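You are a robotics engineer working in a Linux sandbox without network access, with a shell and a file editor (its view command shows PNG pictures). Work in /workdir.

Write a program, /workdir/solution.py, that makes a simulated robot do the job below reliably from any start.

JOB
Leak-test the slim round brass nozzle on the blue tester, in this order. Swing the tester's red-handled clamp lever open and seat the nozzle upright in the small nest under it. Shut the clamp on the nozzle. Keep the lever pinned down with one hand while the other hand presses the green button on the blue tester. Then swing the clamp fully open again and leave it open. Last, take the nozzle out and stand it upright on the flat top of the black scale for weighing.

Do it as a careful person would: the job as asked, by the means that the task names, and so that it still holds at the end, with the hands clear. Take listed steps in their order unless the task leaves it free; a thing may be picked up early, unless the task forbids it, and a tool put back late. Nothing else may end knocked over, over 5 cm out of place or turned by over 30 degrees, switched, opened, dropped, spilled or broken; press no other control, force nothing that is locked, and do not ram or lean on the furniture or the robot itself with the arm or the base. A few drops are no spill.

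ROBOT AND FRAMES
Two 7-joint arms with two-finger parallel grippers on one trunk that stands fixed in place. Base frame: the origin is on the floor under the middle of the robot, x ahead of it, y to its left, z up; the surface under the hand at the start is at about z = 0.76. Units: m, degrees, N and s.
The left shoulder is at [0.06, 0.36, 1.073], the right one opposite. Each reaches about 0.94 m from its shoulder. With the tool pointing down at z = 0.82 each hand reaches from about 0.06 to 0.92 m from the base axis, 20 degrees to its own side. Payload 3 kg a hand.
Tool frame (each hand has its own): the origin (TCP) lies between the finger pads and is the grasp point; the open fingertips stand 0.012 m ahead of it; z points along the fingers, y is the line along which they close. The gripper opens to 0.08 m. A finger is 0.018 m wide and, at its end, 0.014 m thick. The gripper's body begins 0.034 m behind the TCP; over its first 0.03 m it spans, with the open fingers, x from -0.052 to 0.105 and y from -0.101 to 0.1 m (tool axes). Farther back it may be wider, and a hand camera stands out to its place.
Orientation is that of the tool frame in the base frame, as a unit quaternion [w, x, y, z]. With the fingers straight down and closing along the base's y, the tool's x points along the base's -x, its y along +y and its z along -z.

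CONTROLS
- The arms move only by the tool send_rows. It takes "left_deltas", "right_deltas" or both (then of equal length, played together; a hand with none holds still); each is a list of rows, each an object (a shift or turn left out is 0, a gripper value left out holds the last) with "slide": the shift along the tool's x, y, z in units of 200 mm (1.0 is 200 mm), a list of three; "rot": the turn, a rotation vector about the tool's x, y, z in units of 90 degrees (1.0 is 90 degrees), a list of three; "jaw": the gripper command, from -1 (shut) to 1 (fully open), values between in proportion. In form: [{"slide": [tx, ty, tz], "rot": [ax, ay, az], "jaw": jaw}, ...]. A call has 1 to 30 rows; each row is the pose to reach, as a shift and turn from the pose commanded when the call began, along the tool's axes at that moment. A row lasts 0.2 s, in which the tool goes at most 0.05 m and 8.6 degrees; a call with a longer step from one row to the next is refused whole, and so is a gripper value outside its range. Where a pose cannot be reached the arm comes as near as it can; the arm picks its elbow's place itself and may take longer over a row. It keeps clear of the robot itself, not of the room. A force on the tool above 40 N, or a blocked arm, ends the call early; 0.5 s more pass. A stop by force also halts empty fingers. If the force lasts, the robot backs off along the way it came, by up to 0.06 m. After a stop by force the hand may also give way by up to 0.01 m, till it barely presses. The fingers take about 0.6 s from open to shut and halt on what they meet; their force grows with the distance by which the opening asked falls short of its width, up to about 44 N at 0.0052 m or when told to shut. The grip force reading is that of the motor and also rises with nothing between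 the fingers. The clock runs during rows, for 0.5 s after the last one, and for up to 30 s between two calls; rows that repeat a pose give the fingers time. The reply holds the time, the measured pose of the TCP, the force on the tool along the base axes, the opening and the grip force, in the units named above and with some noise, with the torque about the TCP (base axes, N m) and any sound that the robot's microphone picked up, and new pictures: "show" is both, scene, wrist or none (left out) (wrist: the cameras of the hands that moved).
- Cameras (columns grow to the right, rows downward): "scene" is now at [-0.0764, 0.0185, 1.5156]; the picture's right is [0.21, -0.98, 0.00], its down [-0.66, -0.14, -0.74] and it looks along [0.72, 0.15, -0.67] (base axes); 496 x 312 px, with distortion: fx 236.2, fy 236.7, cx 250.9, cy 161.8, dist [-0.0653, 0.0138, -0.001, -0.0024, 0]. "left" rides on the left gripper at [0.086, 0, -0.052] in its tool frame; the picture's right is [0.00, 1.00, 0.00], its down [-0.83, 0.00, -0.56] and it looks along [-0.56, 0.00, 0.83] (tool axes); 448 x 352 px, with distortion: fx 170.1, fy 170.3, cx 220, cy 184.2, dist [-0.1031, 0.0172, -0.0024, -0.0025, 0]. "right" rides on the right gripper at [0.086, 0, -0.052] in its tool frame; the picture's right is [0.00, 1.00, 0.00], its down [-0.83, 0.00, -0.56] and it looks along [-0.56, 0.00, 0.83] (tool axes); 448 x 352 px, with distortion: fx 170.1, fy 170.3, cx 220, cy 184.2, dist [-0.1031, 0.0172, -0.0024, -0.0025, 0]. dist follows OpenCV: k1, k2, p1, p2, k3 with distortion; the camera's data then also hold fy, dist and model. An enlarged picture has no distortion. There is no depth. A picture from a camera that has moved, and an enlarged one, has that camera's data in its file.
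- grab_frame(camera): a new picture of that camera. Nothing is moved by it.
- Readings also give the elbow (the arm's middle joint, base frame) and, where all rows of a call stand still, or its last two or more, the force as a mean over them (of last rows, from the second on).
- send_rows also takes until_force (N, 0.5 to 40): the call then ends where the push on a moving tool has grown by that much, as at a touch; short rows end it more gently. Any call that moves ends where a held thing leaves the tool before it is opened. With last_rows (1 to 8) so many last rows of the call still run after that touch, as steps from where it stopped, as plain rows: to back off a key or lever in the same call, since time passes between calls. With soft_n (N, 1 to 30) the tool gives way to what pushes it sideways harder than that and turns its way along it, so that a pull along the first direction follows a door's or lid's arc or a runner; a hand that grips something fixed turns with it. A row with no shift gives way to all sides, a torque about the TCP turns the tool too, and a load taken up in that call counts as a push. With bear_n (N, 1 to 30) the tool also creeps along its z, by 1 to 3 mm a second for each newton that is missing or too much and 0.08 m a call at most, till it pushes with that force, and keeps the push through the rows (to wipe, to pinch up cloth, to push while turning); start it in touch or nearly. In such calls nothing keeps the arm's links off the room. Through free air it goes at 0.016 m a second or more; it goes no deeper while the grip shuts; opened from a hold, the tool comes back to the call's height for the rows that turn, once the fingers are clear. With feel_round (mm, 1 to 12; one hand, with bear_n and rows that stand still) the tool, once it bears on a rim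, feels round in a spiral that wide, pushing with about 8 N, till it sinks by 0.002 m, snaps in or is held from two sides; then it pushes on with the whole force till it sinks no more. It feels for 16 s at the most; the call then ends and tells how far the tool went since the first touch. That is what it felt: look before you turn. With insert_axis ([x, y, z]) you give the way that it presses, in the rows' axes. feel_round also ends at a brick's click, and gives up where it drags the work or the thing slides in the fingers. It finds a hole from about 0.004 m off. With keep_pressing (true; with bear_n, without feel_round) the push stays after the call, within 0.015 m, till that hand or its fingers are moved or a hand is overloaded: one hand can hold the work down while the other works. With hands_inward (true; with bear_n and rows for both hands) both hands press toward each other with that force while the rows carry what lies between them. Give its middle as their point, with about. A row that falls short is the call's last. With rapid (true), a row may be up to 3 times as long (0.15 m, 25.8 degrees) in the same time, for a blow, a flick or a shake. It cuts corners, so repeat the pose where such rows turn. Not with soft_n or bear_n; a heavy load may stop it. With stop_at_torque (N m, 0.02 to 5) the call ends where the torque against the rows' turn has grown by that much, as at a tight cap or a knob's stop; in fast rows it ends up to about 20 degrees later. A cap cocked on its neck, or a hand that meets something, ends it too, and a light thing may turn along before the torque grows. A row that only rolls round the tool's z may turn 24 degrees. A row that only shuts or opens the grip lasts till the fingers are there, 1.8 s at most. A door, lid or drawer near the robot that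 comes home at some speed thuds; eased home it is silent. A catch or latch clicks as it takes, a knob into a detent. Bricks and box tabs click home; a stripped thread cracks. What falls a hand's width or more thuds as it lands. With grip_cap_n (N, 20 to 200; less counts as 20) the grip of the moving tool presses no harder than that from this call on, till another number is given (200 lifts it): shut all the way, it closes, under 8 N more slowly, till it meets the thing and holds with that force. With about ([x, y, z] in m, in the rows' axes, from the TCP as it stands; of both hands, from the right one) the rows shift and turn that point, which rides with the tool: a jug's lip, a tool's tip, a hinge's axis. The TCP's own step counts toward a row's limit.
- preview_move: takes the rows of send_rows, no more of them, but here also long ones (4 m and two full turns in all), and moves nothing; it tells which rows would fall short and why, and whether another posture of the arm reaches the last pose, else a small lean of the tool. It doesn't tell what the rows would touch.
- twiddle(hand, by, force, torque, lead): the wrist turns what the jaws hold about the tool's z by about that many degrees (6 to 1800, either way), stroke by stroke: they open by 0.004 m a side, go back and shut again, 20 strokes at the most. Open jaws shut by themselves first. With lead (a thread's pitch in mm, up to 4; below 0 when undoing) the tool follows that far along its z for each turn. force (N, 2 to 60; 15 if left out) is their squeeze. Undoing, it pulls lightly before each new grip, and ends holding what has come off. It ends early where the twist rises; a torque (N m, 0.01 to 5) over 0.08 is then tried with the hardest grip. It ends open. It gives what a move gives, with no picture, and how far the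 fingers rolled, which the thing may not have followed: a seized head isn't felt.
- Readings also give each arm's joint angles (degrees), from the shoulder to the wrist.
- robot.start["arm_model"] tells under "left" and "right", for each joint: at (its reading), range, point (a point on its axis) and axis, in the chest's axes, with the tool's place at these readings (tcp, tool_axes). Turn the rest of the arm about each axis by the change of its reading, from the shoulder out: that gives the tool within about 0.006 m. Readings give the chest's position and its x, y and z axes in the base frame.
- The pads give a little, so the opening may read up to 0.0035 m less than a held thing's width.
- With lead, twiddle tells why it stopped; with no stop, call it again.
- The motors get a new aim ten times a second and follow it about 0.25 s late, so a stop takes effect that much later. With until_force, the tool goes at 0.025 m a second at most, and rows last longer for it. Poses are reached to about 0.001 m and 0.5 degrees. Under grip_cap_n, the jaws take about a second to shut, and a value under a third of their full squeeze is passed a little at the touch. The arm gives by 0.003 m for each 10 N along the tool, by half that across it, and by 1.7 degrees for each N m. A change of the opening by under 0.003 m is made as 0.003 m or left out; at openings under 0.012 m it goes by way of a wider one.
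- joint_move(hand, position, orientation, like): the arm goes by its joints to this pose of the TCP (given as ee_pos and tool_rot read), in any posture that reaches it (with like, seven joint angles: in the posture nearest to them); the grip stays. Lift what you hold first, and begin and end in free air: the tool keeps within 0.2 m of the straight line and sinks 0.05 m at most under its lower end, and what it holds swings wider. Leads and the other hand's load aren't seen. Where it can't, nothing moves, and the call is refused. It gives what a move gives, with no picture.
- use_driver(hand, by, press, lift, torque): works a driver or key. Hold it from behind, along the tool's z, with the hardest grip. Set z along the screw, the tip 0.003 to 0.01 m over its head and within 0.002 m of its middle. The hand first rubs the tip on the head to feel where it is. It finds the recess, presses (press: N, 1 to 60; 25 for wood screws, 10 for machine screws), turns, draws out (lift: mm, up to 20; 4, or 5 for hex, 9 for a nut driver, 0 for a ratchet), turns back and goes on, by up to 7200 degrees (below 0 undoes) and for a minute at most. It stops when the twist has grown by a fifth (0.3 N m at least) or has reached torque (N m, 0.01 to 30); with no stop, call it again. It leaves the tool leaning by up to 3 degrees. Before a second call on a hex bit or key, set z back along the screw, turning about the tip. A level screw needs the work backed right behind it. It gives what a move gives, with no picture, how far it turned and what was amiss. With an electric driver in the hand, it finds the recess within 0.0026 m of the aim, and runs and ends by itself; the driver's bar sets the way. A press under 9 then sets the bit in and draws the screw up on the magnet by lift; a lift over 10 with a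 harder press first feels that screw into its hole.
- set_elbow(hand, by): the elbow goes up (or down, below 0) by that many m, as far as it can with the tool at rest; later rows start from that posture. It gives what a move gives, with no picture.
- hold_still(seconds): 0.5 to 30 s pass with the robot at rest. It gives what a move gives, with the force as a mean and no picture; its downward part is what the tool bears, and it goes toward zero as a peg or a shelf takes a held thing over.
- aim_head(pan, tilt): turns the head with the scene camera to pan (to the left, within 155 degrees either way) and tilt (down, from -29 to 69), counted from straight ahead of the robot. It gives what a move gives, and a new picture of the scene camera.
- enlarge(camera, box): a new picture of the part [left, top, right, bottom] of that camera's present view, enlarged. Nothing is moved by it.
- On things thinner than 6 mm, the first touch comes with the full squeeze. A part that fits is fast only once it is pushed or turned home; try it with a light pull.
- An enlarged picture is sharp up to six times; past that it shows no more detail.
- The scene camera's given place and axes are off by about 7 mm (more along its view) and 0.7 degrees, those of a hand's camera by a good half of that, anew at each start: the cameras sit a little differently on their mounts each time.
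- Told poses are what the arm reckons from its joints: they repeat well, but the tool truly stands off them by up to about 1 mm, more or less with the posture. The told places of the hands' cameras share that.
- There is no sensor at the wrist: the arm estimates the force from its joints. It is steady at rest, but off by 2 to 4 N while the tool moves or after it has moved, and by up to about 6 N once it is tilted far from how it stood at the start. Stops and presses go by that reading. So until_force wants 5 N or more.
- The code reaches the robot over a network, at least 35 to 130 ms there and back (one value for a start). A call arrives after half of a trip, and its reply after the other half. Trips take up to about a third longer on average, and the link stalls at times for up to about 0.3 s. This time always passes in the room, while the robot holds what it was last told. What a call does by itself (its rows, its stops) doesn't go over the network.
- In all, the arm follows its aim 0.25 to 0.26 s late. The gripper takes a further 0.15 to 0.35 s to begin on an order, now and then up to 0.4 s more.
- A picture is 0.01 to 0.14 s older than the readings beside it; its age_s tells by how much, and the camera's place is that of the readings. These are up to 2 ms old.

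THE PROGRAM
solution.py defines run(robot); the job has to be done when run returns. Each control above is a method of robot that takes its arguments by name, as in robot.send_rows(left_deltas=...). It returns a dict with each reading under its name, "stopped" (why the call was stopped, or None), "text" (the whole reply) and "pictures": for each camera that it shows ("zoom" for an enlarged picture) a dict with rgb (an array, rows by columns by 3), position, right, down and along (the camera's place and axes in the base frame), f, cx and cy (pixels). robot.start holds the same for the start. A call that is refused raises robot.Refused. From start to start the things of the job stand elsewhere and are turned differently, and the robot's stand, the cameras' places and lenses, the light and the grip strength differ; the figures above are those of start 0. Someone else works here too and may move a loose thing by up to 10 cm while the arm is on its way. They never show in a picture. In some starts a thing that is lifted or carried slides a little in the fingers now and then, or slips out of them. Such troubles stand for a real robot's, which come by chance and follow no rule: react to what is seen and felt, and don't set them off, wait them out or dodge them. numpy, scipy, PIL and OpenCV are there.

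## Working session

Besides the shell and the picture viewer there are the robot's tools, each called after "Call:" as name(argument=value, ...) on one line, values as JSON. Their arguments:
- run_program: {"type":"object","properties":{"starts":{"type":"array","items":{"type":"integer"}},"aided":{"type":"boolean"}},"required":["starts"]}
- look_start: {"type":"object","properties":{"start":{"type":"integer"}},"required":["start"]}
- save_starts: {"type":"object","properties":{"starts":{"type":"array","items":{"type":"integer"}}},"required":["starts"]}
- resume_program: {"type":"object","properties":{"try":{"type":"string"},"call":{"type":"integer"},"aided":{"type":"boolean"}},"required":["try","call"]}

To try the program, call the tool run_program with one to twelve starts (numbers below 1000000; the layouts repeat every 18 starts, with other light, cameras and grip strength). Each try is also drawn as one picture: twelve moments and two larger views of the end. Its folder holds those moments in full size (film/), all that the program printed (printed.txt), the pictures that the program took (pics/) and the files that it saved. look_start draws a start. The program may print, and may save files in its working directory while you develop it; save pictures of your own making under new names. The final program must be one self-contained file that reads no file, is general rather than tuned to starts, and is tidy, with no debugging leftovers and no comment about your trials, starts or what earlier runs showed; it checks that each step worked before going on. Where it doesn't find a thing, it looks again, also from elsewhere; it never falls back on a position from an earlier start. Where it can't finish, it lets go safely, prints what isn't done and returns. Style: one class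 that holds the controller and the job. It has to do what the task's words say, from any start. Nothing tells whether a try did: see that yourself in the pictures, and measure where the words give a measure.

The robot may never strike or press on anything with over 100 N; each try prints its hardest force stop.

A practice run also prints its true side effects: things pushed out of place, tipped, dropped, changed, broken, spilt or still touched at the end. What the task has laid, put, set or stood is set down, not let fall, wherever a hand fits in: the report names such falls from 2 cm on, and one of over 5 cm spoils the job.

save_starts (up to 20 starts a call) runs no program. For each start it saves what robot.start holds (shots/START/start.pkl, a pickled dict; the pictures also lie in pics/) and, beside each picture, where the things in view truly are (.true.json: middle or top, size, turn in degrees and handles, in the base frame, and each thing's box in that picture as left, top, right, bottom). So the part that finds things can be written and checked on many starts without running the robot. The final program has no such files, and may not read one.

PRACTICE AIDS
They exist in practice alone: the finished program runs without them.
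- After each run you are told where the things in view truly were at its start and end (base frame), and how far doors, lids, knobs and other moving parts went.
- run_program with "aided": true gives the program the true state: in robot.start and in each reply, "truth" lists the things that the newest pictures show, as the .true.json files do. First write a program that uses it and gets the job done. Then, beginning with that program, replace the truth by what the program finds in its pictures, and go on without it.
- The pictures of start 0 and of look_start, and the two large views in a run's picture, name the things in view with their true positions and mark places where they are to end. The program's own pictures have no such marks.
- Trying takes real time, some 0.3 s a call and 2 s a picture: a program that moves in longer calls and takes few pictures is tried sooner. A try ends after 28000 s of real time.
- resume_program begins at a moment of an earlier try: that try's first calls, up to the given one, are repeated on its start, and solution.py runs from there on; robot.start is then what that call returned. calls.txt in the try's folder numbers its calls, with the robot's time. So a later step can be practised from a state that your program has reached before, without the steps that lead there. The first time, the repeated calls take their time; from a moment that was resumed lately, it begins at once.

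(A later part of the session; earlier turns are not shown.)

View /workdir/pics/a.png

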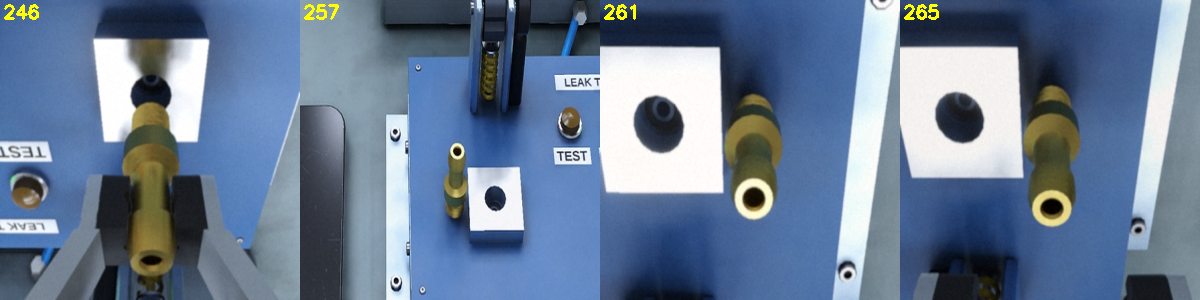

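View /workdir/pics/b.png

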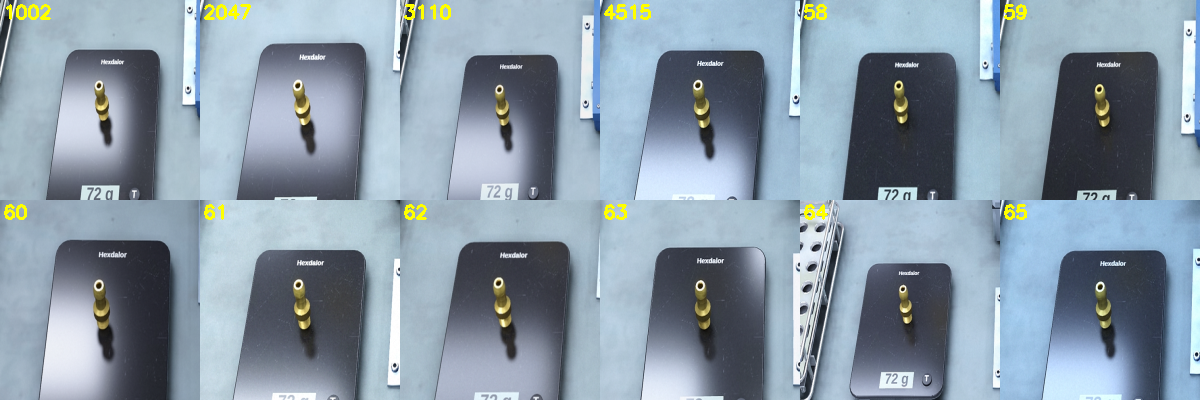

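```bash
cd /workdir && cmp solution.py runs/027_start63/solution.py && echo identical; grep -nE "truth|open\(|pickle|imwrite" solution.py
```

```text
identical
```

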